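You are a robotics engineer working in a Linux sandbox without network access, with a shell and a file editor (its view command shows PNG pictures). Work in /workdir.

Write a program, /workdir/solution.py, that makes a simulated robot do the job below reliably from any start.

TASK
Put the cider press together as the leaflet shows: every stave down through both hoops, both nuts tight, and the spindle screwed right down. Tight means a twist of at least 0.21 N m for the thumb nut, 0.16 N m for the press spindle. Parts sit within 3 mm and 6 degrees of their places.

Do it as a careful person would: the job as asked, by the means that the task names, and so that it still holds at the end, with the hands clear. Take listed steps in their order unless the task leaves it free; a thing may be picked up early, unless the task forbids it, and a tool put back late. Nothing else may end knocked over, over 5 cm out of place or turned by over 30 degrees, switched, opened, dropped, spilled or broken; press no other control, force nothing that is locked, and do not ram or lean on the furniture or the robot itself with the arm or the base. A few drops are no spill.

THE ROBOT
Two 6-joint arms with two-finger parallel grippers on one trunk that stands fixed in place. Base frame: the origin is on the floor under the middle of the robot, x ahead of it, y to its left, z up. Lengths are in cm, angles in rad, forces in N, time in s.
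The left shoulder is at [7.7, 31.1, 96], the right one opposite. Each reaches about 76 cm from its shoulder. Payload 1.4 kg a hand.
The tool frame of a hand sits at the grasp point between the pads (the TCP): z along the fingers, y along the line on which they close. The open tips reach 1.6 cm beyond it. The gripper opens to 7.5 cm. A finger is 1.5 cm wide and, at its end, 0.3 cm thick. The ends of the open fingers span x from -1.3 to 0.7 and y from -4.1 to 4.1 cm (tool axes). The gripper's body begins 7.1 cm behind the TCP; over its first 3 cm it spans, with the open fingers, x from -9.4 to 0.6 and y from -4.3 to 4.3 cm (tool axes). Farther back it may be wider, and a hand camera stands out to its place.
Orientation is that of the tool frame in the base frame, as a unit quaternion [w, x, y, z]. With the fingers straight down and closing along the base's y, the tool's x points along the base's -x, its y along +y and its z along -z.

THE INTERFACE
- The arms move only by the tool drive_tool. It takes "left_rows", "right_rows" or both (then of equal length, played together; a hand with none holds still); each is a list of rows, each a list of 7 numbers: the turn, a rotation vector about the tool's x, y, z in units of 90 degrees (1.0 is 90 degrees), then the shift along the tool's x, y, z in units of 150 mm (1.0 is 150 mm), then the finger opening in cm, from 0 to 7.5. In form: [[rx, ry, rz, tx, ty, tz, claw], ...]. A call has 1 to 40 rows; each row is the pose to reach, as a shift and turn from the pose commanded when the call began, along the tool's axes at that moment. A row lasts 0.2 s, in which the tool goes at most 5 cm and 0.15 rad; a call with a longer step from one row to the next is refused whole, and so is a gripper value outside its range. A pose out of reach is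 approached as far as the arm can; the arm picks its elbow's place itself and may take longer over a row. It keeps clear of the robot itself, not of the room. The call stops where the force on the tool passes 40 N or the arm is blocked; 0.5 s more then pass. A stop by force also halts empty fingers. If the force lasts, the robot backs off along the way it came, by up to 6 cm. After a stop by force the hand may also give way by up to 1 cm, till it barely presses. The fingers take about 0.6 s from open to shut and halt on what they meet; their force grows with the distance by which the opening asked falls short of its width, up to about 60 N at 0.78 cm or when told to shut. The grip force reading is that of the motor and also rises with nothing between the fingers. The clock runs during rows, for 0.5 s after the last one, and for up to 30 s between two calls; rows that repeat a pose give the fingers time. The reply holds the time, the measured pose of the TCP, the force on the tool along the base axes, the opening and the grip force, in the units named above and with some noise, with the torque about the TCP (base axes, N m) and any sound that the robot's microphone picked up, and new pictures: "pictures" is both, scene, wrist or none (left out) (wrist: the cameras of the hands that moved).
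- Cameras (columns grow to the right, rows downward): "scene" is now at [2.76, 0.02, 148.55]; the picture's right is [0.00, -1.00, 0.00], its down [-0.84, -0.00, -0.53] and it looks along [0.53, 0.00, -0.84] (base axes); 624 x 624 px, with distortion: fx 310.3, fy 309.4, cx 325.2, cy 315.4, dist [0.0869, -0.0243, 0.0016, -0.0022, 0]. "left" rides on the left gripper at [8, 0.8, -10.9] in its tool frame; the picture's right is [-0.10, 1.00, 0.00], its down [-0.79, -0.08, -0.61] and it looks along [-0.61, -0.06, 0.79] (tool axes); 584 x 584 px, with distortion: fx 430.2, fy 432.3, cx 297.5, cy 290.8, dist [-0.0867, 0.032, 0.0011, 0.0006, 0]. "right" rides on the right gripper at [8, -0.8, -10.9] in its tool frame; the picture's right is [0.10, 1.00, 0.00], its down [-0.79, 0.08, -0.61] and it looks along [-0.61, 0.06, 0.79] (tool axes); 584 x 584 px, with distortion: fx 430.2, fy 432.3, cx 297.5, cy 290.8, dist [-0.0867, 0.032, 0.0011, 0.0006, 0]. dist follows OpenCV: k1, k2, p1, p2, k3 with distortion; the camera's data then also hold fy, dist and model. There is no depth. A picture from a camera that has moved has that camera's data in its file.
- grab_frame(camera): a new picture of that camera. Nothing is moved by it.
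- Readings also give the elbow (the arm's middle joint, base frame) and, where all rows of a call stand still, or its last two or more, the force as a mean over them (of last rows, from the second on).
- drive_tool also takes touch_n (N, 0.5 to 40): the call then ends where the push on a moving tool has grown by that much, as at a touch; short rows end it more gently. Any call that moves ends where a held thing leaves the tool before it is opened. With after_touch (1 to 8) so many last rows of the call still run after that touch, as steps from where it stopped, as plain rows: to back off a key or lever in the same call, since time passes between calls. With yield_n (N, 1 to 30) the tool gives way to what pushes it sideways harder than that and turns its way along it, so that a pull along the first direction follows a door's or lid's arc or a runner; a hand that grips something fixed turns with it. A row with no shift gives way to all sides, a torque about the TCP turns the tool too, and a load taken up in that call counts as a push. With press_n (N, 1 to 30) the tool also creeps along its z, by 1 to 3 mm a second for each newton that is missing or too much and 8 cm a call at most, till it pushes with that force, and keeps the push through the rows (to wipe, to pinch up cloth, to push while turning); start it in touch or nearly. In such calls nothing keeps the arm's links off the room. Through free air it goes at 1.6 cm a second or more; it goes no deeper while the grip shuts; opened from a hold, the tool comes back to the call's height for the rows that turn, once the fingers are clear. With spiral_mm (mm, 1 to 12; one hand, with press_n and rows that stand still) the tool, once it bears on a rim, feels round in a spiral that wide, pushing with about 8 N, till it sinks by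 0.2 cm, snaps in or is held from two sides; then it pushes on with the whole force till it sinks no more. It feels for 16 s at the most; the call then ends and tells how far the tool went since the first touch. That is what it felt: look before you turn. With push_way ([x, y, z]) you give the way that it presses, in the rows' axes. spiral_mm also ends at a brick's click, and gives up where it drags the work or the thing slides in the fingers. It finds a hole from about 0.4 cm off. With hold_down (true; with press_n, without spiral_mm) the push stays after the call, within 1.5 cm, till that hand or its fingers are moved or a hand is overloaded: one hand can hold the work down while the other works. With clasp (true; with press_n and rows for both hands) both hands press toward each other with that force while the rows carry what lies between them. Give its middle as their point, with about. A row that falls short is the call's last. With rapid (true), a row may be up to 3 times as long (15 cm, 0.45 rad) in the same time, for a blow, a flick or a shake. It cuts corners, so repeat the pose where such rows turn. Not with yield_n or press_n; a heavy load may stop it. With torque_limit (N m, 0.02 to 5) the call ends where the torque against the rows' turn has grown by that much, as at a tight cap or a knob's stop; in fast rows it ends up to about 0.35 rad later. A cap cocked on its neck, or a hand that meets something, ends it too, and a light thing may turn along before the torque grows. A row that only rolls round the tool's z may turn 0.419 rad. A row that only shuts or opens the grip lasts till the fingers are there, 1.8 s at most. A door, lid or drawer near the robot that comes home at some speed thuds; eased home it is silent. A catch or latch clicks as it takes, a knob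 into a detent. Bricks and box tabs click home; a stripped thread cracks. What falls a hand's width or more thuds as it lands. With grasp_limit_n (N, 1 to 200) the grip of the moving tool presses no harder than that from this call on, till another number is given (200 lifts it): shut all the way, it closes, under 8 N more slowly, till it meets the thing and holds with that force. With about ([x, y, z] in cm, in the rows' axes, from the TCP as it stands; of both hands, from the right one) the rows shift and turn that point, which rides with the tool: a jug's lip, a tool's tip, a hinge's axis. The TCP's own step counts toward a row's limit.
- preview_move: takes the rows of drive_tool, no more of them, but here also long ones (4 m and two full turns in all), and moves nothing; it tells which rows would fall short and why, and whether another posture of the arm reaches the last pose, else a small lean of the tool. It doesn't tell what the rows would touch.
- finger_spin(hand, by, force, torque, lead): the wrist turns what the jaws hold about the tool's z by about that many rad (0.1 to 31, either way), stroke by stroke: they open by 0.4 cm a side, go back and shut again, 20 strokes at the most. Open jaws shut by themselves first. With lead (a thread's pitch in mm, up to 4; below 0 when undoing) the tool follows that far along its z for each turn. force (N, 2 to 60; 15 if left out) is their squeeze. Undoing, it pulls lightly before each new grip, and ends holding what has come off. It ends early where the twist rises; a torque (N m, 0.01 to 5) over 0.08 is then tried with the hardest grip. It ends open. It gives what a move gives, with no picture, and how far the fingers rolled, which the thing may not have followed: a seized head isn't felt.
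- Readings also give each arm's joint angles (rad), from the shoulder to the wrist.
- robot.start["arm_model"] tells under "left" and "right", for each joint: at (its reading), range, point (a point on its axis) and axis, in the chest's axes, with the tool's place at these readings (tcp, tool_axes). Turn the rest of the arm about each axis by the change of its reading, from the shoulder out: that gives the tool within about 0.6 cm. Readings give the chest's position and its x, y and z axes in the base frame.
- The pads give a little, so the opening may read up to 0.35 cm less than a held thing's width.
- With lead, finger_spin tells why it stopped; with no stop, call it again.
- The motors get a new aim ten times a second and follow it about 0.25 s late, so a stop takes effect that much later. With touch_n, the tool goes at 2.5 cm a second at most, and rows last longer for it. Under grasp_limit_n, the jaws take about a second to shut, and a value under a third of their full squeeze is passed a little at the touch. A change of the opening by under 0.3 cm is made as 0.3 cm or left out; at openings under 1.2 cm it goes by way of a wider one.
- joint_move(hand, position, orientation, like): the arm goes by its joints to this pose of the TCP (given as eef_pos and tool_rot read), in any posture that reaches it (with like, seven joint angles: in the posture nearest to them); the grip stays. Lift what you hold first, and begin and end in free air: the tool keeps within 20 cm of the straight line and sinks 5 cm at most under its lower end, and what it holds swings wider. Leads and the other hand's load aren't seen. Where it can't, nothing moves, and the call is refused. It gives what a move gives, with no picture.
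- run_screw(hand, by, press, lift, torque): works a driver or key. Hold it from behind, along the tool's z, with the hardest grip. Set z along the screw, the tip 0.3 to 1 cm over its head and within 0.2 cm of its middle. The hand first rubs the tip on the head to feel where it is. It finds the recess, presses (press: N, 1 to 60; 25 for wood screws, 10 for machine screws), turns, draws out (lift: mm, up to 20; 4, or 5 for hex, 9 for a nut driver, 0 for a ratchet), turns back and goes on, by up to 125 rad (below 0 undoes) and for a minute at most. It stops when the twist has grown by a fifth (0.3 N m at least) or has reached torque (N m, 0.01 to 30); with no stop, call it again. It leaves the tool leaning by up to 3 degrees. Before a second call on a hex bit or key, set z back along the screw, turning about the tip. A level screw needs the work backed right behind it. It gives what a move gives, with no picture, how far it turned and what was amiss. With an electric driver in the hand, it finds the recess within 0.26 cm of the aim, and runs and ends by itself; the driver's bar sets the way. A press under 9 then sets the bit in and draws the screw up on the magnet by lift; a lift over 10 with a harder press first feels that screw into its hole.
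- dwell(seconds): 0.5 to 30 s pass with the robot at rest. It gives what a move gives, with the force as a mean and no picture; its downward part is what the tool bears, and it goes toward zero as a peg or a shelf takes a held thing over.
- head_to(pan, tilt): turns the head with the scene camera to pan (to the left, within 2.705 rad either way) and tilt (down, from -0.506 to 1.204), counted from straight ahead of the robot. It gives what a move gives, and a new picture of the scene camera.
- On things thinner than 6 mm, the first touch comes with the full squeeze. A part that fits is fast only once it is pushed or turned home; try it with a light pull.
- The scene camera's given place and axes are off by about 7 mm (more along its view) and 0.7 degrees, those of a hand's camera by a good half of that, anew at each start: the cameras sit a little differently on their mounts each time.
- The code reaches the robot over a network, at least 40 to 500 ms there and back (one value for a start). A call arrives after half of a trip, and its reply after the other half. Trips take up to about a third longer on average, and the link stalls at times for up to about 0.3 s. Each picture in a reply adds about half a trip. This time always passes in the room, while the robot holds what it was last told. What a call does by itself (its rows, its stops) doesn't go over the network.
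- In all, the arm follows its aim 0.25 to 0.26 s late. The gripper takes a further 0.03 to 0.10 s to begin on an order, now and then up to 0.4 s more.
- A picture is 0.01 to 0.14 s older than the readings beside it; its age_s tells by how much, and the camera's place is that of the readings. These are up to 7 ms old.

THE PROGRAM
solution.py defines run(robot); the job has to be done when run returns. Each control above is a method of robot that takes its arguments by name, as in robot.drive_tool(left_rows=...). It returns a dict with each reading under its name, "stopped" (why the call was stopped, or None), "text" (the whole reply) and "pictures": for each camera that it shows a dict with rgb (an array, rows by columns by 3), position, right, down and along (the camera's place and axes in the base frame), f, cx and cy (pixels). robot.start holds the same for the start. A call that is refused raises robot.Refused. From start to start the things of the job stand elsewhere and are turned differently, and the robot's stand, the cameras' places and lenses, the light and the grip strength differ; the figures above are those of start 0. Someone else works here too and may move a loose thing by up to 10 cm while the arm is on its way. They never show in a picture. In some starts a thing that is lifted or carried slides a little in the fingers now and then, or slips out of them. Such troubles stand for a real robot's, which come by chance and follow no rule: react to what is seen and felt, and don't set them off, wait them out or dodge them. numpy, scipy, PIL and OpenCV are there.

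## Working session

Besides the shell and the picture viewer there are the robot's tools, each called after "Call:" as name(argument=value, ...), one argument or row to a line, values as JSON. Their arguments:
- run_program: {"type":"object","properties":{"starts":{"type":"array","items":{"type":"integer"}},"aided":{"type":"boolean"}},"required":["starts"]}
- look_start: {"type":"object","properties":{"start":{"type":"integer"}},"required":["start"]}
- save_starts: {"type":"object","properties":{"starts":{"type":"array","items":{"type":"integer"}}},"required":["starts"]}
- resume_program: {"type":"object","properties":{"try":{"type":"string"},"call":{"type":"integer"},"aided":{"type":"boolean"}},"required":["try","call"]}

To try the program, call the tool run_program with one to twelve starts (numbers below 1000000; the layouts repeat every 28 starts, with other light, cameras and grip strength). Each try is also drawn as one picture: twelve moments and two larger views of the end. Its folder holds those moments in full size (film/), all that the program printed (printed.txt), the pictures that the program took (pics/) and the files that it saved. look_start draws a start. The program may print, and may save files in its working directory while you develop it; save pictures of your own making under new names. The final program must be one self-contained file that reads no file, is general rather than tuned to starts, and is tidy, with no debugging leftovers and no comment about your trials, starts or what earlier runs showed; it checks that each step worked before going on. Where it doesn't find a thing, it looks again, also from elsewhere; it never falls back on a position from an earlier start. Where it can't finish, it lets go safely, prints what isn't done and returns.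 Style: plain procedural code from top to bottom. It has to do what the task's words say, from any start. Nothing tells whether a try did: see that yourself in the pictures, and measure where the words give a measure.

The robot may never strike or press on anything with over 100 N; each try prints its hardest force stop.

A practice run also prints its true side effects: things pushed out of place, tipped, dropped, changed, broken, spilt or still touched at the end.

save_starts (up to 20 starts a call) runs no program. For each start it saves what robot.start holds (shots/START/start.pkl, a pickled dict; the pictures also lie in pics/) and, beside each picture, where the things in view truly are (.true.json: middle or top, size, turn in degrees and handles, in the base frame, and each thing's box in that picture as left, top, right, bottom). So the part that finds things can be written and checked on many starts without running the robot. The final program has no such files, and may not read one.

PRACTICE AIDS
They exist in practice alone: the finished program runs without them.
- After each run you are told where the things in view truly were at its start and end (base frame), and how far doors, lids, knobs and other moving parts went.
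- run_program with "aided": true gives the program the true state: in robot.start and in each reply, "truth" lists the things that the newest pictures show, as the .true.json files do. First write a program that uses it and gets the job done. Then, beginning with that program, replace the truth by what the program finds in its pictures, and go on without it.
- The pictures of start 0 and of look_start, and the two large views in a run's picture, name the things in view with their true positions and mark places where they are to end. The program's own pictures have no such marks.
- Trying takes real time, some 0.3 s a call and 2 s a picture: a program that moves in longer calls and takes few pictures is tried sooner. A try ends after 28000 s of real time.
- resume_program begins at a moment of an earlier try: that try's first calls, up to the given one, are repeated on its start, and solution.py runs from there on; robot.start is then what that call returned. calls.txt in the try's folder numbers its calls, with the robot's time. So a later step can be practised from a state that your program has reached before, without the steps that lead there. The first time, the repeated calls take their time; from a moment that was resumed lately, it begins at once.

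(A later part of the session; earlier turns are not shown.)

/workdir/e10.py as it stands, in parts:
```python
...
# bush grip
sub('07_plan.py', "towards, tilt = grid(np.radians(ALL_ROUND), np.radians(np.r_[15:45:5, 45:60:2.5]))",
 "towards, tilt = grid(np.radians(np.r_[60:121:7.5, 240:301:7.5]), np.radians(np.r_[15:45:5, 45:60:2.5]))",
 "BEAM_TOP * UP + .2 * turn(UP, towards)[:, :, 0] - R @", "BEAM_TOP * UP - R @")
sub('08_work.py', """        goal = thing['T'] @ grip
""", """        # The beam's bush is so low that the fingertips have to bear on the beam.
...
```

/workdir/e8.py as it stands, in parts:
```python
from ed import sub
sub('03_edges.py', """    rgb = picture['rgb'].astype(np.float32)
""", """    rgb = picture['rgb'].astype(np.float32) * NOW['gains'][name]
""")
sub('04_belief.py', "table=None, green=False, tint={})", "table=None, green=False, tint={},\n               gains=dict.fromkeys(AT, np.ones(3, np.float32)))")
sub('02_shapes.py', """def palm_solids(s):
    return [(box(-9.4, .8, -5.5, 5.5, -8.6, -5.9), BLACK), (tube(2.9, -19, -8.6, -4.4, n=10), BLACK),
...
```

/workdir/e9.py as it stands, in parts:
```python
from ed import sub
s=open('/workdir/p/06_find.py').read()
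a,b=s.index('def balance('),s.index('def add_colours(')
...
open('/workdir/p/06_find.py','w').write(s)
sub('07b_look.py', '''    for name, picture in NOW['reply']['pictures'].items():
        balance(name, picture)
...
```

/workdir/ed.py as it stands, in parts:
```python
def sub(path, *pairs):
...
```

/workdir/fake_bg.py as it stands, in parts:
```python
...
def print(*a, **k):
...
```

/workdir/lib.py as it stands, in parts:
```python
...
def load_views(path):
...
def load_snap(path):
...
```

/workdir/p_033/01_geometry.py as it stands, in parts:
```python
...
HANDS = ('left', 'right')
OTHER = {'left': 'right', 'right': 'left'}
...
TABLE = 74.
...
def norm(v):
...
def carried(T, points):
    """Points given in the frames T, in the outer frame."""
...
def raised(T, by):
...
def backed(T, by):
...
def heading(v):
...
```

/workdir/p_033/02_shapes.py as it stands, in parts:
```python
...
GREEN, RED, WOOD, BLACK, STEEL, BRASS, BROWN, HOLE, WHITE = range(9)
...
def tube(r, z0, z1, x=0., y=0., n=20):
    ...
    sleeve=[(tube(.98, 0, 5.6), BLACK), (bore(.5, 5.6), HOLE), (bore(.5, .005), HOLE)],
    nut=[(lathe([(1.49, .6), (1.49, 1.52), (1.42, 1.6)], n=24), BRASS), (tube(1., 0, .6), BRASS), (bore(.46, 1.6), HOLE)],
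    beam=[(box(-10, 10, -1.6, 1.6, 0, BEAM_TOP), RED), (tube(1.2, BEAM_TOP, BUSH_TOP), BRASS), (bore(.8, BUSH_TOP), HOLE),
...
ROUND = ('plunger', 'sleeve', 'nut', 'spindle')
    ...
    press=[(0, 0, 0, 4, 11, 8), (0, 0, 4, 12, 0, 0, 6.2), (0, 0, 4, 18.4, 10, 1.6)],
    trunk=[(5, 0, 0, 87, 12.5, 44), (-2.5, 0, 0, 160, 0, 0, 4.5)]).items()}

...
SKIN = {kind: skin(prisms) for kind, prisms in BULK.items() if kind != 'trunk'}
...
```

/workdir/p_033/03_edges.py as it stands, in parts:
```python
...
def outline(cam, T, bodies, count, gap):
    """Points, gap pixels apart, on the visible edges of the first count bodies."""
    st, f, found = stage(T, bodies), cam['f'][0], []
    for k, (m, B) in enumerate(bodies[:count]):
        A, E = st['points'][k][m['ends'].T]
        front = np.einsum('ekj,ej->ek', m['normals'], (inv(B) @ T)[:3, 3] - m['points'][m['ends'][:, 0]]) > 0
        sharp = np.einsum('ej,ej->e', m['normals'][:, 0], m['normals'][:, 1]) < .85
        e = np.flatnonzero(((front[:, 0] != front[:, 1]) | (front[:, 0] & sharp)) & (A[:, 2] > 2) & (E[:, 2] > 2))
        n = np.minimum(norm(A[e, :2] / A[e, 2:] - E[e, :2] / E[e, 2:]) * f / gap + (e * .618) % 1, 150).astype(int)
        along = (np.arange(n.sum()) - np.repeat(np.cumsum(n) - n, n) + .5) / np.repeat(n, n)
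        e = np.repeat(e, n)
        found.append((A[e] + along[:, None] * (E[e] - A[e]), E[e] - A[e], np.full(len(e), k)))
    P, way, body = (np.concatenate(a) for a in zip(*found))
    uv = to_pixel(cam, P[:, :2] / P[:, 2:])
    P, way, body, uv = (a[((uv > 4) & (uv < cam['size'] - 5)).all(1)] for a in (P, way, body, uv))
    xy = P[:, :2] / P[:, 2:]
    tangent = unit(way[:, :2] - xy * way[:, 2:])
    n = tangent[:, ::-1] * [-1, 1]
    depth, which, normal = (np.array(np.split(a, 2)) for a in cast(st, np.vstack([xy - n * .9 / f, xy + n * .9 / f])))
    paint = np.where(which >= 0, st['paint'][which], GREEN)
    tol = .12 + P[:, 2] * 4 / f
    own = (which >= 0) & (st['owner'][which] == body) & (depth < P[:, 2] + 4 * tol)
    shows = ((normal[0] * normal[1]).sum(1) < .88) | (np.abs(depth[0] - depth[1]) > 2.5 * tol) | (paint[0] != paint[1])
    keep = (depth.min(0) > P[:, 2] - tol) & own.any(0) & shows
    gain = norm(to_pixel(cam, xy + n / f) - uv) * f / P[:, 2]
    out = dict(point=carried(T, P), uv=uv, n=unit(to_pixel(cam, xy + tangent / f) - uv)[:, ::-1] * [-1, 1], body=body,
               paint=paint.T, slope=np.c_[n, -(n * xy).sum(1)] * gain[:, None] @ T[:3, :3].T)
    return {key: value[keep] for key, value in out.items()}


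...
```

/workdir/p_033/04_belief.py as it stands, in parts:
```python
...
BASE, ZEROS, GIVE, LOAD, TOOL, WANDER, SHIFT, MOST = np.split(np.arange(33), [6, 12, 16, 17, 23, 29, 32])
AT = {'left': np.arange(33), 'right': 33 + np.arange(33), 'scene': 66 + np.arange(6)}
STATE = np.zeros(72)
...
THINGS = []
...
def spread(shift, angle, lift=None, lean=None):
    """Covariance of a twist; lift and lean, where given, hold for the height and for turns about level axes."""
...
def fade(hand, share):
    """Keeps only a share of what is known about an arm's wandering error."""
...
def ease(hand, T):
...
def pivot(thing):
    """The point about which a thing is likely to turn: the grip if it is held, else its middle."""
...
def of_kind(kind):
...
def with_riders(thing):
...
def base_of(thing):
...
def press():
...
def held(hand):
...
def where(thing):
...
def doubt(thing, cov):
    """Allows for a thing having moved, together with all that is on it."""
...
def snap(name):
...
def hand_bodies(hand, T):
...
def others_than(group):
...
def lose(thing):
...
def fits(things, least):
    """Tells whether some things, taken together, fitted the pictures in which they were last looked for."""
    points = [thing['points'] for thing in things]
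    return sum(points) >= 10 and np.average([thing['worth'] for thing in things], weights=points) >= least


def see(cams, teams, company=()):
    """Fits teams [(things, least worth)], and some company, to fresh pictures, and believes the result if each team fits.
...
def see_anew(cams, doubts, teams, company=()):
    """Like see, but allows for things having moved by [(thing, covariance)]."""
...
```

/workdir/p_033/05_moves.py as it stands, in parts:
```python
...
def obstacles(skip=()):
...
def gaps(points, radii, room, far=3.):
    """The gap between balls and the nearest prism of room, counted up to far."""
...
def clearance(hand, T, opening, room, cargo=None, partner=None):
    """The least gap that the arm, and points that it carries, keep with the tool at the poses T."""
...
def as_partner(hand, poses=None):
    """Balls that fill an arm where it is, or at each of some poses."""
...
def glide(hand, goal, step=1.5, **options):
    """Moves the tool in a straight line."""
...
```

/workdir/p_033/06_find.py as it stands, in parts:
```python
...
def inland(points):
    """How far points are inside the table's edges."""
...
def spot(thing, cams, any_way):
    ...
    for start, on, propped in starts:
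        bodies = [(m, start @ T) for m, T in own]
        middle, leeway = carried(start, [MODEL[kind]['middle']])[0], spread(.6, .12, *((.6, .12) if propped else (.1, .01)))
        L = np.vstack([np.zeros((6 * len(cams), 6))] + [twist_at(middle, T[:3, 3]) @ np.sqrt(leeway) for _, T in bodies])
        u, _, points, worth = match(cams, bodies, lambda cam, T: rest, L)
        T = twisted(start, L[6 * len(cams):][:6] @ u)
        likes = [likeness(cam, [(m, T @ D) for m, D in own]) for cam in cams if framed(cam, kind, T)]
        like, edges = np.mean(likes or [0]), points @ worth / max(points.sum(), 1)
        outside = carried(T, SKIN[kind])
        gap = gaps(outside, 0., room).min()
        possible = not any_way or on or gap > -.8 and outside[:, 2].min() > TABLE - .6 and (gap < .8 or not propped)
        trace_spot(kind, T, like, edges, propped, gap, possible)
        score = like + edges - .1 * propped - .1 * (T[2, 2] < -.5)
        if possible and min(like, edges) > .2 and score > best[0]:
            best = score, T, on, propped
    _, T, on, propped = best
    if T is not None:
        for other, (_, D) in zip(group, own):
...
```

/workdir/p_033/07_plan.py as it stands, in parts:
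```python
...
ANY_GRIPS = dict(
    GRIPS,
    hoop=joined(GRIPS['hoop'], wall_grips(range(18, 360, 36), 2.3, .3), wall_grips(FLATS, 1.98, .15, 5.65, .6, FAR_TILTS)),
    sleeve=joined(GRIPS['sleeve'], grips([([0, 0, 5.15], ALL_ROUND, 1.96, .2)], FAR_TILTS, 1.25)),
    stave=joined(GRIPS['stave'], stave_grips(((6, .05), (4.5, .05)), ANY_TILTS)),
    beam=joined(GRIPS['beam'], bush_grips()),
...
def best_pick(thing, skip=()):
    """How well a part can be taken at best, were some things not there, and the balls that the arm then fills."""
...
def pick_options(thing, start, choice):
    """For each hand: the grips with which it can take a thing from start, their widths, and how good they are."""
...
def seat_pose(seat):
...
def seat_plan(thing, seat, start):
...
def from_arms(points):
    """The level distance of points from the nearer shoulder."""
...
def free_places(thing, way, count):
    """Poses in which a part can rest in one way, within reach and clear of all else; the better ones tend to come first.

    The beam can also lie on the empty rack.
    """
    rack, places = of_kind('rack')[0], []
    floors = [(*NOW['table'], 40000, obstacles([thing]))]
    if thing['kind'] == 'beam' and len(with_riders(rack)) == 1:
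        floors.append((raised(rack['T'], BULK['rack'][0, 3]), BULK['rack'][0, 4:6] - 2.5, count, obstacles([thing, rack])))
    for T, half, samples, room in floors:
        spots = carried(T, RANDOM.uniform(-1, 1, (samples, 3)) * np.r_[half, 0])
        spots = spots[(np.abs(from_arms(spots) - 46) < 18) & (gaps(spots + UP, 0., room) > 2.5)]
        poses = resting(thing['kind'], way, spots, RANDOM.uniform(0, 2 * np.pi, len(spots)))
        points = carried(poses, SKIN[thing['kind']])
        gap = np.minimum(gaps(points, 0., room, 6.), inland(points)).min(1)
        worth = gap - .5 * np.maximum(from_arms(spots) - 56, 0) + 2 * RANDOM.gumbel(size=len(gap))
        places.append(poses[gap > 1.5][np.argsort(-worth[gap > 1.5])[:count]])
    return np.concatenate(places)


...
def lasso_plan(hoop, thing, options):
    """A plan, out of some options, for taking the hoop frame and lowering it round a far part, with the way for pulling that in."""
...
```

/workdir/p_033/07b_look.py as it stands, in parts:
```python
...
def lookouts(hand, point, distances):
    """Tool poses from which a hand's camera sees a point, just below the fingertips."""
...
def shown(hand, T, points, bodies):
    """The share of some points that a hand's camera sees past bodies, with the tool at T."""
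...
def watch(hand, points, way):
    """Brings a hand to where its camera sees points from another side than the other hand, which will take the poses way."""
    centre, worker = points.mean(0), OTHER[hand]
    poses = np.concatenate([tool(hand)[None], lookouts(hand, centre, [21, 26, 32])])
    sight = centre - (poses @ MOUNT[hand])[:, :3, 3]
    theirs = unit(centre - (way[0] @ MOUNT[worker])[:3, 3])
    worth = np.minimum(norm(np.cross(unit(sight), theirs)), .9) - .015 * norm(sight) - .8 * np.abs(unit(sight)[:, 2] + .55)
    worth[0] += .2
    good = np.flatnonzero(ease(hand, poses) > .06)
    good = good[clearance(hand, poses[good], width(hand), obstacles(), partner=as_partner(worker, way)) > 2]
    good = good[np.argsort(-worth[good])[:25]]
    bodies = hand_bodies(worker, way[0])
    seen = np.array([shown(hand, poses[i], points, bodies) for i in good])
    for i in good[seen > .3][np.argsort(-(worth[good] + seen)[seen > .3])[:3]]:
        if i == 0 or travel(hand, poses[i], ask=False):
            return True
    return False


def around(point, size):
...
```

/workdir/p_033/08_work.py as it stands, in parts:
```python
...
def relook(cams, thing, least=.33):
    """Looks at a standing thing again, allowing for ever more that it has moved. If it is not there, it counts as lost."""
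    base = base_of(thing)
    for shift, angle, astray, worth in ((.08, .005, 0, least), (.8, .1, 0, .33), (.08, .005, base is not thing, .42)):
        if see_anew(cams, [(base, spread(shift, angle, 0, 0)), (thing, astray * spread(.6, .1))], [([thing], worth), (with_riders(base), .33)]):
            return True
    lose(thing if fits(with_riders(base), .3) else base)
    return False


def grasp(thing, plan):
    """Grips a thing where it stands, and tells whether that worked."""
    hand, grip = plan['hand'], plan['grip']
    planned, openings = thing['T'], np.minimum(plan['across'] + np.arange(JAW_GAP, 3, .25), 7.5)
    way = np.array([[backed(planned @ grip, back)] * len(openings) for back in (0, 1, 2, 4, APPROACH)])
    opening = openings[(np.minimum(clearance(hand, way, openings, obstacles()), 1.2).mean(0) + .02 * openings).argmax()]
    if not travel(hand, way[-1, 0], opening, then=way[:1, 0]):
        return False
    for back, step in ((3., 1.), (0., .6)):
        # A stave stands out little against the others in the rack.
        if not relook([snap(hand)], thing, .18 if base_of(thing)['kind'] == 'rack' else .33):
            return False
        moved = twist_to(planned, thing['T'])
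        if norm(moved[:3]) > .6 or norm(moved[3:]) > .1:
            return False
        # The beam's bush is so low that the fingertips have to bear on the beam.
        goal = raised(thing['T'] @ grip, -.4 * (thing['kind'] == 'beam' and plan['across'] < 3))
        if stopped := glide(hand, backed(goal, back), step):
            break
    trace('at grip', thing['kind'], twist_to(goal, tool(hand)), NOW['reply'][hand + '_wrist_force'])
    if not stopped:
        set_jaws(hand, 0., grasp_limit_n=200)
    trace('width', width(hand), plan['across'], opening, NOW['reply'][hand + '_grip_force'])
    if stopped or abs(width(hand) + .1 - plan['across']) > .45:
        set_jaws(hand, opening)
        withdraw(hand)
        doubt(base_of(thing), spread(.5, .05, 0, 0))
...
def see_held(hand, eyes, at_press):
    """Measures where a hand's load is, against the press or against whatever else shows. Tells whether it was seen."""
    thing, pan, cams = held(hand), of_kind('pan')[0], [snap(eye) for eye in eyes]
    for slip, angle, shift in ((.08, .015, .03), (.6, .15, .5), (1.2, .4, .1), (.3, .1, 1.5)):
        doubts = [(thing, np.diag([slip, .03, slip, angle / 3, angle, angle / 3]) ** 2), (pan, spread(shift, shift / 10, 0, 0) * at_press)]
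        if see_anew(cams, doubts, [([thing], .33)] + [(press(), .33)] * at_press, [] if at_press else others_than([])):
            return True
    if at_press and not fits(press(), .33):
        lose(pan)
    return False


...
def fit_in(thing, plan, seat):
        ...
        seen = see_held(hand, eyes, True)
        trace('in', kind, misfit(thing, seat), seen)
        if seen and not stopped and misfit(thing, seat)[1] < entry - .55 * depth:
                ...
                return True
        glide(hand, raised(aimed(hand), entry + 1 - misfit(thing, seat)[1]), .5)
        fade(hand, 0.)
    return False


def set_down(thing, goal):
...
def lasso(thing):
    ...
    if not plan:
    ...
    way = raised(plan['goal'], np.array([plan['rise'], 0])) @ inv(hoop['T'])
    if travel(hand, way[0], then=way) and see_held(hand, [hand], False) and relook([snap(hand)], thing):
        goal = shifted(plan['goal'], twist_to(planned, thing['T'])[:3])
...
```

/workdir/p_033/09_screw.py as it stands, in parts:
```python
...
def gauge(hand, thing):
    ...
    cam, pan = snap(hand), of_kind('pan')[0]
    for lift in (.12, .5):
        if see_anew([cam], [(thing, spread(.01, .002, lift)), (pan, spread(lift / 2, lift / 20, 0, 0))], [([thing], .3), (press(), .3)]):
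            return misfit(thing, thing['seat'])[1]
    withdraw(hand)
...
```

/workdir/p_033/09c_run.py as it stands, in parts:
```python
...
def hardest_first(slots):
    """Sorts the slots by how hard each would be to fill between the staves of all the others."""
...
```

```bash
cd /workdir && ./ev.sh 033_start178 120; echo; ./ev.sh 033_start144 130 | head -40; cat fk.sh bg.sh; cat p/x7.py p/x8.py
```

```text
[43 72] SNAPSHOT survey call 43 real 134 cpu 14
[43 72] RELAY plunger right 0.92 [48.66 -1.20 74.00] [56.42 -38.88 74.00]
[57 120] RELAY spindle left 0.62 [59.97 2.07 76.29] [64.50 37.19 76.29]
[70 150] RELAY sleeve right 0.92 [48.06 -13.45 74.01] [55.57 -29.56 74.00]
[83 201] RELAY nut right 0.81 [54.25 -21.02 74.00] [46.11 -22.42 74.00]
[96 246] DRAG -8.50 [-15.00 0.00 0.00] (right 0.02)
[112 284]   VIEWS 1 pan (right right) (((59.10 -13.30 83.00) 0))
[112 284] DRAG -8.50 [1.55 5.80 0.00] (left 0.02)
[130 334]   VIEWS 2 pan (right right) (((57.90 -8.90 83.00) 0))
[130 334] DRAG -8.50 [2.60 1.50 0.00] (left 0.02)
[148 387]   VIEWS 3 pan (right right) (((59.10 -6.80 83.00) 0))
[148 387] DRAG 8.50 [-9.00 0.00 0.00] (right 0.02)
[165 432]   VIEWS 4 pan (right left) (((53.50 -7.40 83.00) 0))
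[165 432] DRAG -8.50 [-2.60 1.50 0.00] (left 0.02)
[182 471]   VIEWS 5 pan (right left) (((52.00 -6.10 83.00) 0))
[182 471] SNAPSHOT pan call 182 real 966 cpu 174
[210 540] SNAPSHOT hoop call 210 real 1057 cpu 178
[274 656]   VIEWS 6 stave (left left) ()
[294 706]   VIEWS 7 pan (right right) (((52.00 -6.10 83.00) 0))
[314 758] refuted sleeve 0.14 34
[314 758]   VIEWS 8 pan (right left) (((52.00 -6.10 83.00) 0))
[314 758]   VIEWS 9 stave (right left) ()
   ... 4 more
[500 1105] refuted stave 0.00 85
[502 1109]   VIEWS 14 stave (left left) (((60.20 21.90 75.10) 90))
[502 1109]   VIEWS 15 stave (left left) (((60.20 21.90 75.10) 90))
[524 1152] RELAY stave left 0.10 [55.83 22.56 75.16] [48.17 37.30 83.00]
[569 1229] SNAPSHOT stave call 569 real 2114 cpu 282
[598 1287] SNAPSHOT plunger call 598 real 2194 cpu 286
[651 1379] SNAPSHOT sleeve call 651 real 2334 cpu 293
[651 1379] RELAY beam left 0.39 [73.72 25.67 74.01] [52.76 28.59 76.78]
[692 1452] SNAPSHOT beam call 692 real 2473 cpu 300
[810 1624] SNAPSHOT nut call 810 real 2783 cpu 317
[1023 2138] SNAPSHOT tight call 1023 real 3983 cpu 332
[1052 2189] SNAPSHOT spindle call 1052 real 4052 cpu 335
[1117 2365] SNAPSHOT end call 1117 real 4370 cpu 340

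[45 72] SNAPSHOT survey call 45 real 131 cpu 18
[45 72] LASSO sleeve None
[45 72] LASSO sleeve None
[45 72] LASSO sleeve None
[45 72] LASSO sleeve None
[45 72] RELAY plunger right 0.92 [44.71 -10.99 73.99] [48.94 -38.77 74.00]
[58 123] DRAG 8.50 [-5.80 1.55 0.00] (right 0.02)
[76 174]   VIEWS 1 pan (left right) (((61.30 -1.40 83.00) 0))
[76 174] DRAG -8.50 [-12.00 0.00 0.00] (left 0.02)
[94 222]   VIEWS 2 pan (right left) (((54.70 -0.30 83.00) 0))
[94 222] DRAG 8.50 [-6.00 0.00 0.00] (right 0.02)
[112 270]   VIEWS 3 pan (right left) (((51.40 -1.50 83.00) 0))
[112 270] LASSO sleeve (right 0.24)
[132 333]   VIEWS 4 sleeve (right right) (((79.60 -13.20 76.80) 0) ((42.30 -26.80 76.80) 0))
[132 333] LASSO sleeve None
[132 333] LASSO sleeve None
[132 333] LASSO sleeve None
[132 333] SNAPSHOT pan call 132 real 757 cpu 137
[161 394] SNAPSHOT hoop call 161 real 845 cpu 141
[427 802] SNAPSHOT stave call 427 real 1522 cpu 180
[456 854] SNAPSHOT plunger call 456 real 1605 cpu 184
[484 907]   VIEWS 5 sleeve (right right) (((79.60 -13.20 76.80) 0) ((53.00 7.00 86.00) 0))
[488 916]   VIEWS 6 sleeve (right right) (((79.60 -13.20 76.80) 0) ((53.00 7.00 86.00) 0))
   ... 7 more
[516 986] TROUBLE Traceback (most recent call last):
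[518 998] SNAPSHOT pan call 518 real 1848 cpu 239
[518 998] SNAPSHOT hoop call 518 real 1848 cpu 239
[518 998] SNAPSHOT stave call 518 real 1849 cpu 240
[518 998] SNAPSHOT plunger call 518 real 1849 cpu 240
[522 1009]   VIEWS 14 sleeve (right right) (((79.60 -13.20 76.80) 0) ((53.00 7.00 86.00) 0))
[526 1019]   VIEWS 15 sleeve (right right) (((79.60 -13.20 76.80) 0) ((53.00 7.00 86.00) 0))
   ... 7 more
[554 1086] TROUBLE Traceback (most recent call last):
[555 1093] SNAPSHOT pan call 555 real 2015 cpu 291
[555 1093] SNAPSHOT hoop call 555 real 2015 cpu 291
[555 1093] SNAPSHOT stave call 555 real 2016 cpu 291
[555 1093] SNAPSHOT plunger call 555 real 2016 cpu 291
[559 1104]   VIEWS 23 sleeve (right right) (((79.60 -13.20 76.80) 0) ((53.00 7.00 86.00) 0))
[563 1114]   VIEWS 24 sleeve (right right) (((79.60 -13.20 76.80) 0) ((53.00 7.00 86.00) 0))
   ... 7 more
#!/bin/bash
# fk.sh layout[:seed]... : fake on two cores
cd /workdir; export OMP_NUM_THREADS=1
printf '%s\n' "$@" | xargs -P 2 -I{} bash -c 'a={}; k=${a%%:*}; [[ $a == *:* ]] && export SEED=${a##*:}; timeout 1500 python fake.py $k > /tmp/fk_$a.txt 2>&1; cat /tmp/fk_$a.txt | tr -d "\n\047" | sed "s/The press is put together./OK/; s/fell \[\] //; s/moved \[\] //; s/reach 0//; s/fetch 0 //; s/lasso 0 //" | cut -c1-300; echo' | grep .
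#!/bin/bash
# bg.sh tag layout:seed... : low-priority fakes, one core
cd /workdir; export OMP_NUM_THREADS=1; tag=$1; shift
rm -rf pf; cp -r p pf; sed 's#/workdir/p/#/workdir/pf/#g' fake.py > fake_bg.py
for a in "$@"; do k=${a%%:*}; SEED=${a##*:} timeout 3000 nice -n 19 python fake_bg.py $k 2>&1 | tr -d "\n\047" | sed "s/The press is put together./OK/; s/fell \[\] //; s/moved \[\] //; s/reach 0//; s/fetch 0 //; s/lasso 0 //" | cut -c1-400; echo; done > bg_$tag.txt
def run(robot):
    robot = Spy(robot); seats = resync(robot, '/workdir/runs/023_start1/snap_sleeve.pkl')
    t = of_kind('beam')[0]; t['T'] = pose(t['T'][:3, :3], [60, 45, 74]); lose(t)
    attempt(lambda: fill('beam', seats['beam']))
def run(robot):
    robot = Spy(robot); seats = resync(robot, '/workdir/runs/026_start114/snap_hoop.pkl')
    NOW['opening']['right'] = width('right')
    trace(tool('right'), tool('left'))
    cam = snap('right'); cv2.imwrite('r.png', cam['rgb'][::-1, ::-1, ::-1].astype(np.uint8))
    watch('left', around(tool('right')[:3, 3] - [0, 5, 0], 3), tool('right')[None])
    cam = snap('left'); cv2.imwrite('l.png', cam['rgb'][::-1, ::-1, ::-1].astype(np.uint8))
```

```bash
cd /workdir && awk -F'[][ ]' '$2>=255 && $2<=318' runs/033_start178/out.txt | grep -v "spot\|truth-belief" | cut -c1-170 | head -70; echo; awk -F'[][ ]' '$2>=112 && $2<=133' runs/033_start144/out.txt | grep -v " spot" | cut -c1-170 | head -30
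```

```text
[256 625]   see72 r+l sta:263/0.55 pan:496/0.51 hoo:1051/0.62 sta:29/0.53 |u|=2.6
[259 628]   see73 r+l sta:262/0.56 pan:492/0.50 hoo:1273/0.62 sta:29/0.55 |u|=1.8
[259 628] over stave (0.06 6.98 0.00)
[260 630] near stave (0.04 6.64 0.00)
[261 634] felt stave (0.02 5.25 0.00) (-0.40 0.30 0.70)
[263 634]   see74 r+l sta:203/0.53 pan:498/0.50 hoo:1538/0.63 sta:29/0.55 |u|=1.2
[263 634] in stave (0.04 5.28 0.00) True
[264 638] down stave (0.05 0.11 0.00) (0.00 -0.80 0.80)
[268 642]   see75 l+r sta:170/0.49 pan:570/0.52 hoo:2058/0.63 sta:147/0.56 |u|=2.6
[268 642] SEATED stave True (0.02 0.02 0.00)
[268 642] PLAN stave left 0.41 2.30 1.80 67.39
[270 647]   see76 l sta:0/0.00 rac:49/0.74 sta:11/0.44 sta:56/0.39 sta:149/0.59 sta:78/0.40 sta:173/0.40 sta:129/0.46 |u|=1.6
[270 647]   see77 l sta:0/0.00 rac:49/0.74 sta:10/0.48 sta:56/0.39 sta:149/0.59 sta:78/0.40 sta:173/0.40 sta:129/0.46 |u|=1.2
[270 647]   see78 l sta:0/0.00 rac:49/0.74 sta:11/0.44 sta:56/0.39 sta:149/0.59 sta:78/0.40 sta:173/0.40 sta:129/0.46 |u|=1.6
[272 651]   see79 l lea:63/0.11 pan:249/0.50 rac:228/0.72 sta:61/0.51 sta:32/0.35 sta:68/0.49 sta:33/0.39 sta:73/0.56 sta:81/0.49 sta:77/0.54 sta:84/0.50 sta:90/0.48 hoo:
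[274 656]   see80 l lea:0/0.00 rac:85/0.57 sta:89/0.48 sta:10/0.62 sta:91/0.43 sta:80/0.53 sta:66/0.42 bea:226/0.77 spi:70/0.74 |u|=2.5
[274 656]   VIEWS 6 stave (left left) ()
[274 656]   see81 l sta:82/0.47 rac:72/0.67 sta:88/0.48 sta:10/0.62 sta:91/0.43 sta:80/0.54 sta:66/0.42 bea:226/0.77 spi:71/0.73 |u|=0.7
[274 656] PLAN stave left 0.40 2.30 1.80 64.89
[276 664]   see82 l sta:93/0.51 rac:190/0.70 sta:98/0.50 sta:96/0.51 sta:33/0.13 sta:130/0.52 sta:71/0.40 sta:134/0.47 |u|=1.2
[278 667]   see83 l sta:105/0.49 rac:173/0.68 sta:108/0.49 sta:106/0.51 sta:55/0.32 sta:150/0.51 sta:80/0.38 sta:133/0.44 |u|=1.7
[279 670] at grip stave [-0.02 0.06 -0.07 -0.00 0.00 -0.00] (-1.60 1.20 1.00)
[280 671] width 2.21 2.30 4.10 52.00
[284 683]   see84 l sta:161/0.51 pan:34/0.08 |u|=0.4
[284 683]   see85 l sta:161/0.51 pan:35/0.08 |u|=0.2
[284 683]   see86 l sta:151/0.48 pan:35/0.08 |u|=0.5
[284 683]   see87 l sta:151/0.48 pan:42/0.07 |u|=0.5
[286 691]   see88 l sta:159/0.45 lea:122/0.05 rac:20/0.32 sta:73/0.50 sta:97/0.72 sta:68/0.74 bea:18/0.86 plu:40/0.02 blo:146/0.70 sle:33/0.06 nut:31/0.19 |u|=1.7
[290 697]   see89 l sta:100/0.51 |u|=1.6
[292 702]   see90 r lea:148/0.14 rac:110/0.72 sta:72/0.44 sta:71/0.54 sta:6/0.42 sta:62/0.49 bea:89/0.67 blo:66/0.68 sle:52/0.74 nut:80/0.67 |u|=2.5
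[294 706]   see91 r lea:55/0.24 rac:79/0.58 sta:50/0.39 sta:24/0.38 sta:1/0.05 sta:55/0.48 sta:3/0.29 bea:75/0.63 blo:65/0.68 spi:27/0.74 |u|=1.0
[294 706]   VIEWS 7 pan (right right) (((52.00 -6.10 83.00) 0))
[294 706]   see92 r pan:473/0.54 hoo:1241/0.68 sta:46/0.45 sta:64/0.39 lea:55/0.22 rac:62/0.70 sta:50/0.39 sta:24/0.38 sta:1/0.05 sta:38/0.64 sta:3/0.29 bea:75/0.64 blo:6
[294 706] PLAN stave left 0.35 2.30 1.80 64.93
[296 718]   see93 l sta:92/0.47 rac:163/0.73 sta:99/0.52 sta:98/0.49 sta:96/0.56 sta:33/0.39 sta:128/0.50 |u|=1.6
[298 720]   see94 l sta:104/0.44 rac:165/0.74 sta:110/0.51 sta:108/0.51 sta:106/0.54 sta:67/0.47 sta:147/0.42 |u|=1.9
[299 723] at grip stave [-0.05 0.02 -0.02 -0.01 0.00 0.00] (-2.30 -0.90 0.90)
[300 724] width 2.21 2.30 4.10 52.30
[304 735]   see95 l sta:157/0.52 pan:11/0.21 |u|=0.5
[304 735]   see96 l sta:157/0.52 pan:9/0.22 |u|=0.2
[304 735]   see97 l sta:158/0.52 pan:35/0.06 |u|=0.1
[304 735]   see98 l sta:157/0.52 pan:9/0.22 |u|=0.2
[306 742]   see99 l sta:28/0.52 lea:72/0.03 sta:203/0.68 sta:119/0.56 sta:188/0.50 sta:163/0.63 bea:47/0.79 |u|=2.1
[310 748]   see100 l sta:0/0.00 |u|=0.0
[310 748]   see101 l sta:0/0.00 |u|=0.0
[310 748]   see102 l sta:0/0.00 |u|=0.0
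[312 753]   see103 r lea:181/0.14 rac:104/0.71 sta:61/0.53 sta:60/0.49 sta:57/0.40 sta:42/0.60 sta:24/0.44 bea:88/0.54 blo:55/0.49 spi:3/0.04 sle:16/0.87 nut:14/0.55 |u|=
[314 758]   see104 l lea:80/0.01 plu:60/0.48 sle:33/0.13 sle:11/0.45 nut:12/0.53 nut:37/0.47 |u|=1.7
[314 758]   see105 l sle:34/0.14 |u|=0.0
[314 758] refuted sleeve 0.14 34
[314 758]   VIEWS 8 pan (right left) (((52.00 -6.10 83.00) 0))
[314 758]   see106 l pan:537/0.57 hoo:951/0.63 sta:58/0.47 sta:44/0.53 lea:80/0.01 plu:54/0.52 sle:11/0.44 nut:12/0.54 nut:23/0.60 |u|=1.5
[314 758]   VIEWS 9 stave (right left) ()
[314 758]   see107 l sta:0/0.00 lea:80/0.01 pan:536/0.57 sta:58/0.47 sta:44/0.53 hoo:954/0.63 plu:54/0.53 sle:11/0.44 nut:12/0.53 nut:23/0.60 |u|=0.6
[314 758]   VIEWS 10 sleeve (right left) (((55.10 -48.10 76.80) 0) ((54.70 -29.20 76.80) 0))
[316 775]   see108 r lea:85/0.26 pan:373/0.48 rac:6/0.58 sta:6/0.16 sta:36/0.43 sta:57/0.45 sta:38/0.58 sta:3/0.05 hoo:757/0.59 bea:5/0.50 plu:152/0.68 spi:2/0.00 sle:8/0
[318 779]   see109 r lea:134/0.23 pan:208/0.56 sta:52/0.44 hoo:292/0.71 plu:111/0.68 sle:46/0.78 nut:51/0.60 |u|=0.9
[318 779]   VIEWS 11 sleeve (right right) (((55.10 -48.10 76.80) 0) ((54.70 -29.20 76.80) 0))
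[318 779]   see110 r sle:59/0.81 lea:134/0.22 pan:208/0.56 sta:52/0.45 hoo:292/0.71 plu:111/0.69 sle:46/0.78 nut:51/0.60 |u|=0.6
[318 779] PLAN stave left 0.38 2.30 1.80 65.04

[112 270]   see45 l lea:44/0.66 sta:3/0.67 hoo:650/0.45 plu:47/0.52 sle:31/0.72 sle:26/0.58 nut:25/0.60 nut:32/0.71 |u|=1.7
[112 270]   VIEWS 3 pan (right left) (((51.40 -1.50 83.00) 0))
[112 270]   see46 l pan:688/0.56 lea:44/0.66 sta:3/0.69 hoo:603/0.47 plu:46/0.55 sle:31/0.72 sle:26/0.60 nut:25/0.60 nut:32/0.71 |u|=1.1
[112 270] pan at [52.67 -1.21 73.85] [0.53 -0.00 -0.01 -0.00 0.00 -0.06] 10.14
[112 270] DRAGS 0 10.14 () () ()
[112 270] clear hoop False 0 0
[112 270] clear beam False 0 0
[112 270] clear plunger False 0 0
[112 270] clear spindle True 0 0
[112 270] clear sleeve False 0 0
[112 270] clear sleeve True 0 0
[112 270] clear nut False 0 0
[112 270] clear nut False 0 0
[112 270] LASSO sleeve (right 0.24)
[114 304]   see47 r hoo:1466/0.58 |u|=1.5
[114 304]     truth-belief hoop [0.22 -0.48 0.03] tilt 0 pan [0.09 -0.30 0.14]
[116 306]   see48 r hoo:1432/0.59 |u|=2.0
[116 306]     truth-belief hoop [0.24 -0.60 0.03] tilt 0 pan [0.09 -0.30 0.14]
[117 309] at grip hoop [0.02 0.02 0.14 0.00 -0.00 0.00] (-1.20 0.50 2.20)
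[118 310] width 2.10 1.98 4.78 58.00
[121 314]   see49 r hoo:1270/0.66 lea:236/0.57 sle:53/0.23 |u|=5.3
[121 314]     truth-belief hoop [-0.42 -0.45 0.39] tilt 4 pan [0.10 -0.29 0.14]
[122 314]   see50 r sle:53/0.22 |u|=0.0
[122 314]   see51 r sle:54/0.21 |u|=0.0
[122 314]   see52 r sle:53/0.22 |u|=0.0
[124 320]   see53 r hoo:1270/0.65 lea:192/0.49 pan:175/0.51 bea:36/0.23 blo:35/0.07 spi:62/0.03 |u|=1.8
[124 320]     truth-belief hoop [0.15 -0.18 0.20] tilt 2 pan [0.10 -0.27 0.16]
[128 326]   see54 r hoo:1408/0.58 |u|=0.6
[128 326]     truth-belief hoop [0.09 -0.22 0.00] tilt 0 pan [0.06 -0.28 0.16]
[130 330]   see55 r lea:187/0.27 pan:88/0.34 hoo:969/0.58 |u|=4.0
```

```bash
cd /workdir && cat > t50.py <<'EOF'
exec(open('/workdir/lib.py').read())
seats = load_snap('/workdir/runs/033_start178/snap_hoop.pkl')
slots = hardest_first(seats['stave'])
print('pan', of_kind('pan')[0]['T'][:3,3])
for seat in slots[:6]:
    st = min(of_kind('stave'), key=lambda t: from_arms(pivot(t)))
    plan = seat_plan(st, seat, st['T'])
    worker = plan['hand']; hand = OTHER[worker]
    way = raised(plan['goal'], np.array([7.2, 10.5, 3.1, plan['drop']])) @ plan['grip']
    points = around(carried(raised(seat_pose(seat), 6.2), [[0,0,0]])[0], 1)
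    centre = points.mean(0)
    for dist in ([21, 26, 32], [40, 48]):
        poses = lookouts(hand, centre, dist)
        good = np.flatnonzero(ease(hand, poses) > .06)
        c0 = clearance(hand, poses[good], 7.5, obstacles())
        c = clearance(hand, poses[good], 7.5, obstacles(), partner=as_partner(worker, way))
        g2 = good[c > 2]
        seen = np.array([shown(hand, poses[i], points, hand_bodies(worker, way[0])) for i in g2])
        print(worker, centre, dist, len(good), (c0>2).sum(), len(g2), (seen>.3).sum(), (c>.5).sum())
EOF
OMP_NUM_THREADS=1 python t50.py
```

```text
[0 540] slots (-9 0.54 0.54 0.32 -9 0.57 0.61 0.61 0.70 0.54)
pan [54.01 -6.53 73.97]Traceback (most recent call last):
  File "/workdir/t50.py", line 8, in <module>
    worker = plan['hand']; hand = OTHER[worker]
             ~~~~^^^^^^^^
TypeError: 'NoneType' object is not subscriptable
```

```bash
cd /workdir && sed -i 's/    worker = plan/    if not plan: continue\n    worker = plan/; s/slots\[:6\]/slots/' t50.py && OMP_NUM_THREADS=1 python t50.py; grep -c "see[0-9]* [lr] sta.* pan" runs/033_start*/out.txt
```

```text
[0 540] slots (-9 0.54 0.54 0.32 -9 0.57 0.61 0.61 0.70 0.54)
pan [54.01 -6.53 73.97]
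left [58.79 -4.95 83.20] [21, 26, 32] 81 56 0 0 1
left [58.79 -4.95 83.20] [40, 48] 42 38 14 14 16
left [58.81 -8.04 83.20] [21, 26, 32] 87 65 7 7 11
left [58.81 -8.04 83.20] [40, 48] 41 35 18 18 23
left [57.01 -10.55 83.21] [21, 26, 32] 94 74 13 13 21
left [57.01 -10.55 83.21] [40, 48] 42 36 29 29 29
left [51.13 -10.59 83.21] [21, 26, 32] 123 103 8 8 16
left [51.13 -10.59 83.21] [40, 48] 37 33 22 22 25
left [54.01 -1.52 83.19] [21, 26, 32] 91 80 21 21 31
left [54.01 -1.52 83.19] [40, 48] 39 35 32 32 34
left [49.28 -5.01 83.20] [21, 26, 32] 119 110 7 7 13
left [49.28 -5.01 83.20] [40, 48] 41 35 22 22 26
left [51.08 -2.50 83.20] [21, 26, 32] 103 94 13 13 21
left [51.08 -2.50 83.20] [40, 48] 41 34 29 29 30
left [49.30 -8.10 83.21] [21, 26, 32] 125 117 11 11 21
left [49.30 -8.10 83.21] [40, 48] 38 33 28 28 28
runs/033_start142/out.txt:0
runs/033_start144/out.txt:0
runs/033_start151/out.txt:6
runs/033_start154/out.txt:6
runs/033_start168/out.txt:0
runs/033_start171/out.txt:1
runs/033_start174/out.txt:0
runs/033_start176/out.txt:0
runs/033_start178/out.txt:16
runs/033_start181/out.txt:1
runs/033_start183/out.txt:2
runs/033_start184/out.txt:0
```

```bash
cd /workdir && cat > e12.py <<'EOF'
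from ed import sub
sub('02_shapes.py',
 "(tube(1., 0, .6), BRASS)", "(tube(.78, 0, .6), BRASS)",
 "trunk=[(5, 0, 0, 87, 12.5, 44), (-2.5, 0, 0, 160, 0, 0, 4.5)])", "trunk=[(5, 0, 0, 87, 12.5, 44), (-2.5, 0, 0, 160, 0, 0, 4.5), (6, -30, 86, 103, 0, 0, 7), (6, 30, 86, 103, 0, 0, 7)])")
sub('03_edges.py',
 """    paint = np.where(which >= 0, st['paint'][which], GREEN)
""",
 """    paint = np.where(which >= 0, st['paint'][which], GREEN)
    # What lies beyond the table may have any colour but black.
    rays = P @ T[:3, :3].T
    beyond = inland(T[:3, 3] + rays * (T[2, 3] - TABLE) / np.maximum(-rays[:, 2:], 1e-3)) < 0
    paint = np.where((which < 0) & beyond & (paint[::-1] != BLACK), paint[::-1], paint)
""")
sub('04_belief.py',
 '''    """Tells whether some things, taken together, fitted the pictures in which they were last looked for."""
    points = [thing['points'] for thing in things]
    return sum(points) >= 10 and''',
 '''    """Tells whether some things, taken together, fitted the pictures in which they were last looked for."""
    points = [thing['points'] for thing in things]
    return least == 0 or sum(points) >= 10 and''')
sub('06_find.py',
 """        outside = carried(T, SKIN[kind])
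""",
 """        # In its holder a part stands out too little by its colour, so its edges have to do.
        like = max(like, edges - .15) if on and like > -.1 else like
        outside = carried(T, SKIN[kind])
""")
sub('07b_look.py',
 "lookouts(hand, centre, [21, 26, 32])", "lookouts(hand, centre, [21, 26, 32, 40, 48])")
sub('08_work.py',
 '''    base = base_of(thing)
    for shift, angle, astray, worth in ((.08, .005, 0, least), (.8, .1, 0, .33), (.08, .005, base is not thing, .42)):
        if see_anew(cams, [(base, spread(shift, angle, 0, 0)), (thing, astray * spread(.6, .1))], [([thing], worth), (with_riders(base), .33)]):
            return True
''',
 '''    base = base_of(thing)
    neighbours = [other for other in others_than([]) if not other['hand'] and norm(pivot(base_of(other)) - pivot(thing)) < 22]
    for shift, angle, astray, worth in ((.08, .005, 0, least), (.8, .1, 0, .33 * (least > 0)), (.08, .005, base is not thing, .42)):
        teams = [([thing], worth), (with_riders(base), worth if base is thing else .33)]
        if see_anew(cams, [(base, spread(shift, angle, 0, 0)), (thing, astray * spread(.6, .1))], teams, neighbours):
            return True
''',
 """        # A stave stands out little against the others in the rack.
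        if not relook([snap(hand)], thing, .18 if base_of(thing)['kind'] == 'rack' else .33):
""",
 """        # In the rack a stave may be hidden by the others, which then show where it is.
        if not relook([snap(hand)], thing, 0 if base_of(thing)['kind'] == 'rack' else .33):
""",
 """        if stopped := glide(hand, backed(goal, back), step):
""",
 """        if clearance(hand, backed(goal, np.arange(3.)[:, None]), opening, obstacles([thing])).min() < -.15:
            return False
        if stopped := glide(hand, backed(goal, back), step):
""",
 '''    thing, pan, cams = held(hand), of_kind('pan')[0], [snap(eye) for eye in eyes]
    for slip, angle, shift in ((.08, .015, .03), (.6, .15, .5), (1.2, .4, .1), (.3, .1, 1.5)):
        doubts = [(thing, np.diag([slip, .03, slip, angle / 3, angle, angle / 3]) ** 2), (pan, spread(shift, shift / 10, 0, 0) * at_press)]
        if see_anew(cams, doubts, [([thing], .33)] + [(press(), .33)] * at_press, [] if at_press else others_than([])):
            return True
    if at_press and not fits(press(), .33):
        lose(pan)
    return False
''',
 '''    thing, pan, cams, best = held(hand), of_kind('pan')[0], [snap(eye) for eye in eyes], 0
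    for slip, angle, shift in ((.08, .015, .03), (.6, .15, .5), (1.2, .4, .1), (.3, .1, 1.5)):
        doubts = [(thing, np.diag([slip, .03, slip, angle / 3, angle, angle / 3]) ** 2), (pan, spread(shift, shift / 10, 0, 0) * at_press)]
        teams = [([thing], max(best + .08, .33))] + [(press(), .33)] * at_press
        # A middling fit may be a wrong one, so the part is then also tried where it may have slid to.
        if best < .5 and see_anew(cams, doubts, teams, [] if at_press else others_than([])):
            best = thing['worth']
    if not best and at_press and sum(part['points'] for part in press()) > 100 and not fits(press(), .33):
        lose(pan)
    return best > 0
''',
 """        fade(hand, 0.)
    return False
""",
 """        fade(hand, 0.)
        doubt(thing, spread(.3, .05))
    return False
""",
 "see_held(hand, [hand], False) and relook([snap(hand)], thing):", "see_held(hand, [hand], False) and relook([snap(hand)], thing, .17):")
sub('09_screw.py',
 """    for lift in (.12, .5):
        if see_anew([cam], [(thing, spread(.01, .002, lift)), (pan, spread(lift / 2, lift / 20, 0, 0))], [([thing], .3), (press(), .3)]):
""",
 """    for lift, least in ((.12, .3), (.5, .3), (.12, .15)):
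        if see_anew([cam], [(thing, spread(.01, .002, lift)), (pan, spread(lift / 2, lift / 20, 0, 0))], [([thing], least), (press(), .3)]):
""")
sub('07_plan.py',
 "gap = np.minimum(gaps(points, 0., room, 6.), inland(points)).min(1)", "gap = np.minimum(gaps(points, 0., room, 6.), inland(points) - 3 * (thing['kind'] in ROUND)).min(1)")
EOF
python e12.py && ./mk.sh && cat > t51.py <<'EOF'
exec(open('/workdir/lib.py').read())
seats = load_snap('/workdir/runs/033_start144/snap_pan.pkl')
for t in THINGS:
    if t['kind']!='stave': print(t['kind'], t['T'][:3,3], t['lost'], np.degrees(heading(t['T'][:3,0])).round())
hoop = of_kind('hoop')[0]; thing = max(of_kind('sleeve'), key=lambda t: from_arms(pivot(t)))
opts = pick_options(hoop, hoop['T'], ANY_GRIPS); print([(o[0], len(o[1])) for o in opts])
t0=time.time()
p = lasso_plan(hoop, thing, opts); print(p and (p['hand'], p['worth']), time.time()-t0)
p = lasso_plan(hoop, thing, [(hand, *ANY_GRIPS['hoop'][:2], -ANY_GRIPS['hoop'][2]) for hand in HANDS]); print(p and (p['hand'], p['worth'], p['way'], p['goal'][:3,3]), time.time()-t0)
for h in HANDS: print(h, STATE[AT[h]][ZEROS], STATE[AT[h]][SHIFT])
import map as _m
EOF
OMP_NUM_THREADS=1 python t51.py 2>&1 | tail -30; grep -n "^def " map.py
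```

```text
leaflet [83.44 -4.20 74.17] False 0.0
pan [52.66 -1.16 73.87] False -90.0
rack [49.47 26.04 73.96] False -87.0
hoop [52.71 -1.18 76.91] False -90.0
beam [72.30 40.60 74.00] False -70.0
plunger [52.61 -1.23 76.92] False 105.0
block [74.69 23.66 74.00] False 95.0
spindle [76.08 16.02 76.29] False -121.0
sleeve [52.80 7.41 83.12] False 90.0
sleeve [79.74 -12.60 73.80] False 1.0
nut [55.19 -42.26 74.00] False -0.0
nut [50.14 -23.98 74.00] False 0.0
[('left', 3), ('right', 4)]
None 0.01713871955871582
None 2.632765054702759
left [0.01 0.01 -0.00 -0.09 -0.02 -0.12] [-2.43 0.49 1.03]
right [0.00 -0.00 0.00 -0.06 -0.00 0.01] [-1.21 0.33 0.70]
1:def draw_map(things, table, size=(110, 170), extra=()):
```

```bash
cd /workdir && awk -F'[][ ]' '$2>=128 && $2<=140' runs/033_start144/out.txt | cut -c1-170 | head -30; cat > t51.py <<'EOF'
exec(open('/workdir/lib.py').read())
def show():
    for t in THINGS:
        if t['kind']!='stave': print(t['kind'], t['T'][:3,3], t['lost'], np.degrees(heading(t['T'][:3,0])).round())
def tryit():
    hoop = of_kind('hoop')[0]; thing = max(of_kind('sleeve'), key=lambda t: from_arms(pivot(t)))
    opts = pick_options(hoop, hoop['T'], ANY_GRIPS); print([(o[0], len(o[1])) for o in opts])
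    t0=time.time()
    p = lasso_plan(hoop, thing, opts); print(p and (p['hand'], p['worth']), time.time()-t0)
    p = lasso_plan(hoop, thing, [(hand, *ANY_GRIPS['hoop'][:2], -ANY_GRIPS['hoop'][2]) for hand in HANDS]); print(p and (p['hand'], p['worth'], p['way'], p['goal'][:3,3]), time.time()-t0)
    print('pick', best_pick(thing, [o for o in THINGS if o is not thing])[0])
load_snap('/workdir/runs/033_start144/snap_survey.pkl'); show(); tryit()
load_views('/workdir/runs/033_start144/views3.pkl'); show(); 
load_views('/workdir/runs/033_start144/views4.pkl'); 
for t in THINGS: t['lost'] = False
show(); tryit()
EOF
OMP_NUM_THREADS=1 python t51.py 2>&1 | tail -60
```

```text
[128 326]   see54 r hoo:1408/0.58 |u|=0.6
[128 326]     truth-belief hoop [0.09 -0.22 0.00] tilt 0 pan [0.06 -0.28 0.16]
[130 330]   see55 r lea:187/0.27 pan:88/0.34 hoo:969/0.58 |u|=4.0
[132 333]   see56 r lea:206/0.45 hoo:973/0.60 blo:24/0.44 spi:21/0.64 |u|=6.5
[132 333]   VIEWS 4 sleeve (right right) (((79.60 -13.20 76.80) 0) ((42.30 -26.80 76.80) 0))
[132 333]     spot sleeve [79.65 -12.75 76.69] yaw 0 tilt 0 0.53 0.60  2.72 
[132 333]     spot sleeve [80.43 -12.78 74.99] yaw -102 tilt 90 0.25 0.07  -0.00 
[132 333]     spot sleeve [81.28 -12.52 75.00] yaw 88 tilt 90 0.25 0.13  -0.74 
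[132 333]     spot sleeve [81.41 -11.83 74.99] yaw -61 tilt 90 0.24 0.06  -0.84 no
[132 333]     spot sleeve [82.53 -10.84 74.97] yaw 126 tilt 90 0.07 0.07  -1.52 no
[132 333]     spot sleeve [81.99 -13.39 74.97] yaw -143 tilt 90 0.01 0.12  -0.87 no
[132 333]     spot sleeve [82.27 -14.15 74.99] yaw 49 tilt 90 0.04 0.04  -1.47 no
[132 333]     spot sleeve [79.64 -12.75 76.69] yaw 0 tilt 0 0.53 0.59  2.73 
[132 333]     spot sleeve [80.90 -13.11 76.01] yaw -108 tilt 123 0.39 0.33 P -0.35 
[132 333]     spot sleeve [80.98 -13.11 75.94] yaw 77 tilt 57 0.39 0.24 P -0.41 
[132 333]     spot sleeve [80.84 -13.16 75.66] yaw -108 tilt 103 0.37 0.16 P -0.43 
[132 333]     spot sleeve [80.81 -13.07 76.93] yaw -102 tilt 35 0.32 0.24 P 0.22 
[132 333]     spot sleeve [80.80 -13.02 77.37] yaw -100 tilt 13 0.26 0.19 P 1.00 no
[132 333]     spot sleeve [80.85 -13.15 75.65] yaw 71 tilt 76 0.37 0.18 P -0.44 
[132 333]     spot sleeve [80.86 -13.10 76.80] yaw 64 tilt 34 0.32 0.20 P 0.20 
[132 333]     spot sleeve [80.80 -13.07 76.94] yaw -10 tilt 35 0.32 0.22 P 0.24 
[132 333]     spot sleeve [80.77 -13.06 76.89] yaw 170 tilt 35 0.33 0.25 P 0.27 
[132 333]     spot sleeve [80.95 -13.20 75.12] yaw 71 tilt 90 0.34 0.13 P -0.54 
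[132 333]     spot sleeve [80.60 -13.02 76.68] yaw -20 tilt 13 0.35 0.28 P 1.26 no
[132 333]     spot sleeve [80.81 -12.13 76.21] yaw -61 tilt 124 0.31 0.21 P -0.16 
[132 333]     spot sleeve [79.66 -12.74 76.67] yaw -0 tilt 1 0.53 0.61 P 2.69 no
[132 333]   see57 r sle:52/0.58 lea:200/0.48 hoo:970/0.60 blo:24/0.42 spi:23/0.64 |u|=2.4
[132 333]     truth-belief sleeve [0.04 -0.48 0.13] tilt 0 pan [0.06 -0.28 0.13]
[132 333] LASSO sleeve None
[132 333] LASSO sleeve None
leaflet [83.17 -4.21 74.17] False -0.0
pan [66.01 -0.98 73.97] False -88.0
rack [49.40 26.15 73.96] False -87.0
hoop [64.78 -24.85 73.97] False -103.0
beam [72.30 40.53 74.00] False -70.0
plunger [44.71 -10.99 73.99] False -0.0
block [74.65 23.44 74.00] False 96.0
spindle [75.94 15.88 76.29] False -122.0
sleeve [41.99 -26.36 74.00] False -0.0
sleeve [79.11 -12.91 74.01] False 0.0
nut [54.96 -42.22 74.00] False -0.0
nut [49.96 -23.97 74.00] False 0.0
[('right', 85)]
None 1.0701029300689697
None 3.2550582885742188
pick -0.011614196342046156
leaflet [83.30 -4.06 74.17] False -0.0
pan [52.14 -1.21 73.87] True -87.0
rack [49.43 26.30 73.96] False -87.0
hoop [64.94 -24.76 73.97] False -102.0
beam [72.27 40.71 74.00] False -70.0
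plunger [48.88 -38.83 74.00] False 44.0
block [74.68 23.65 74.00] False 96.0
spindle [75.96 16.04 76.29] False -122.0
sleeve [42.09 -26.29 74.00] False -0.0
sleeve [79.24 -12.73 74.01] False 0.0
nut [55.11 -42.16 74.00] False -0.0
nut [50.07 -23.88 74.00] False 0.0
leaflet [83.36 -4.18 74.17] False 0.0
pan [52.70 -1.24 73.86] False -91.0
rack [49.51 26.24 73.96] False -87.0
hoop [65.59 -17.76 74.00] False -86.0
beam [72.33 40.61 74.00] False -70.0
plunger [48.90 -38.89 74.00] False 44.0
block [74.74 23.56 74.00] False 96.0
spindle [76.02 15.96 76.29] False -122.0
sleeve [42.13 -26.37 74.00] False -0.0
sleeve [79.30 -12.82 74.01] False 0.0
nut [55.15 -42.24 74.00] False -0.0
nut [50.11 -23.95 74.00] False 0.0
[('right', 71)]
('right', np.float64(0.21315749812971102)) 0.5307502746582031
('right', np.float64(0.40886916185496025), array([-8.76, -2.05, 0.00]), array([76.72, -13.42, 74.30])) 2.8482956886291504
pick -0.004869147553322482
```

```bash
cd /workdir && cat ov.py | head -20; python ov.py 033_start144 0.8 50
```

```text
# ov.py run scale n... : overlays side by side -> v/a.png
import cv2, numpy as np, sys
ims = []
for n in sys.argv[3:]:
    im = cv2.imread(f'/workdir/runs/{sys.argv[1]}/o/{int(n):03d}.jpg')
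    for part in np.split(im, round(im.shape[1] / im.shape[0]), 1):
        s = int(1168 * float(sys.argv[2])); part = cv2.resize(part, (s, s), interpolation=cv2.INTER_AREA); cv2.putText(part, n, (5, 25), 0, .8, (0, 0, 255), 2); ims.append(part)
c = min(len(ims), max(1, 1700 // s)); ims += [ims[0] * 0] * (-len(ims) % c)
cv2.imwrite('/workdir/v/a.png', np.vstack([np.hstack(ims[i:i + c]) for i in range(0, len(ims), c)]))
```

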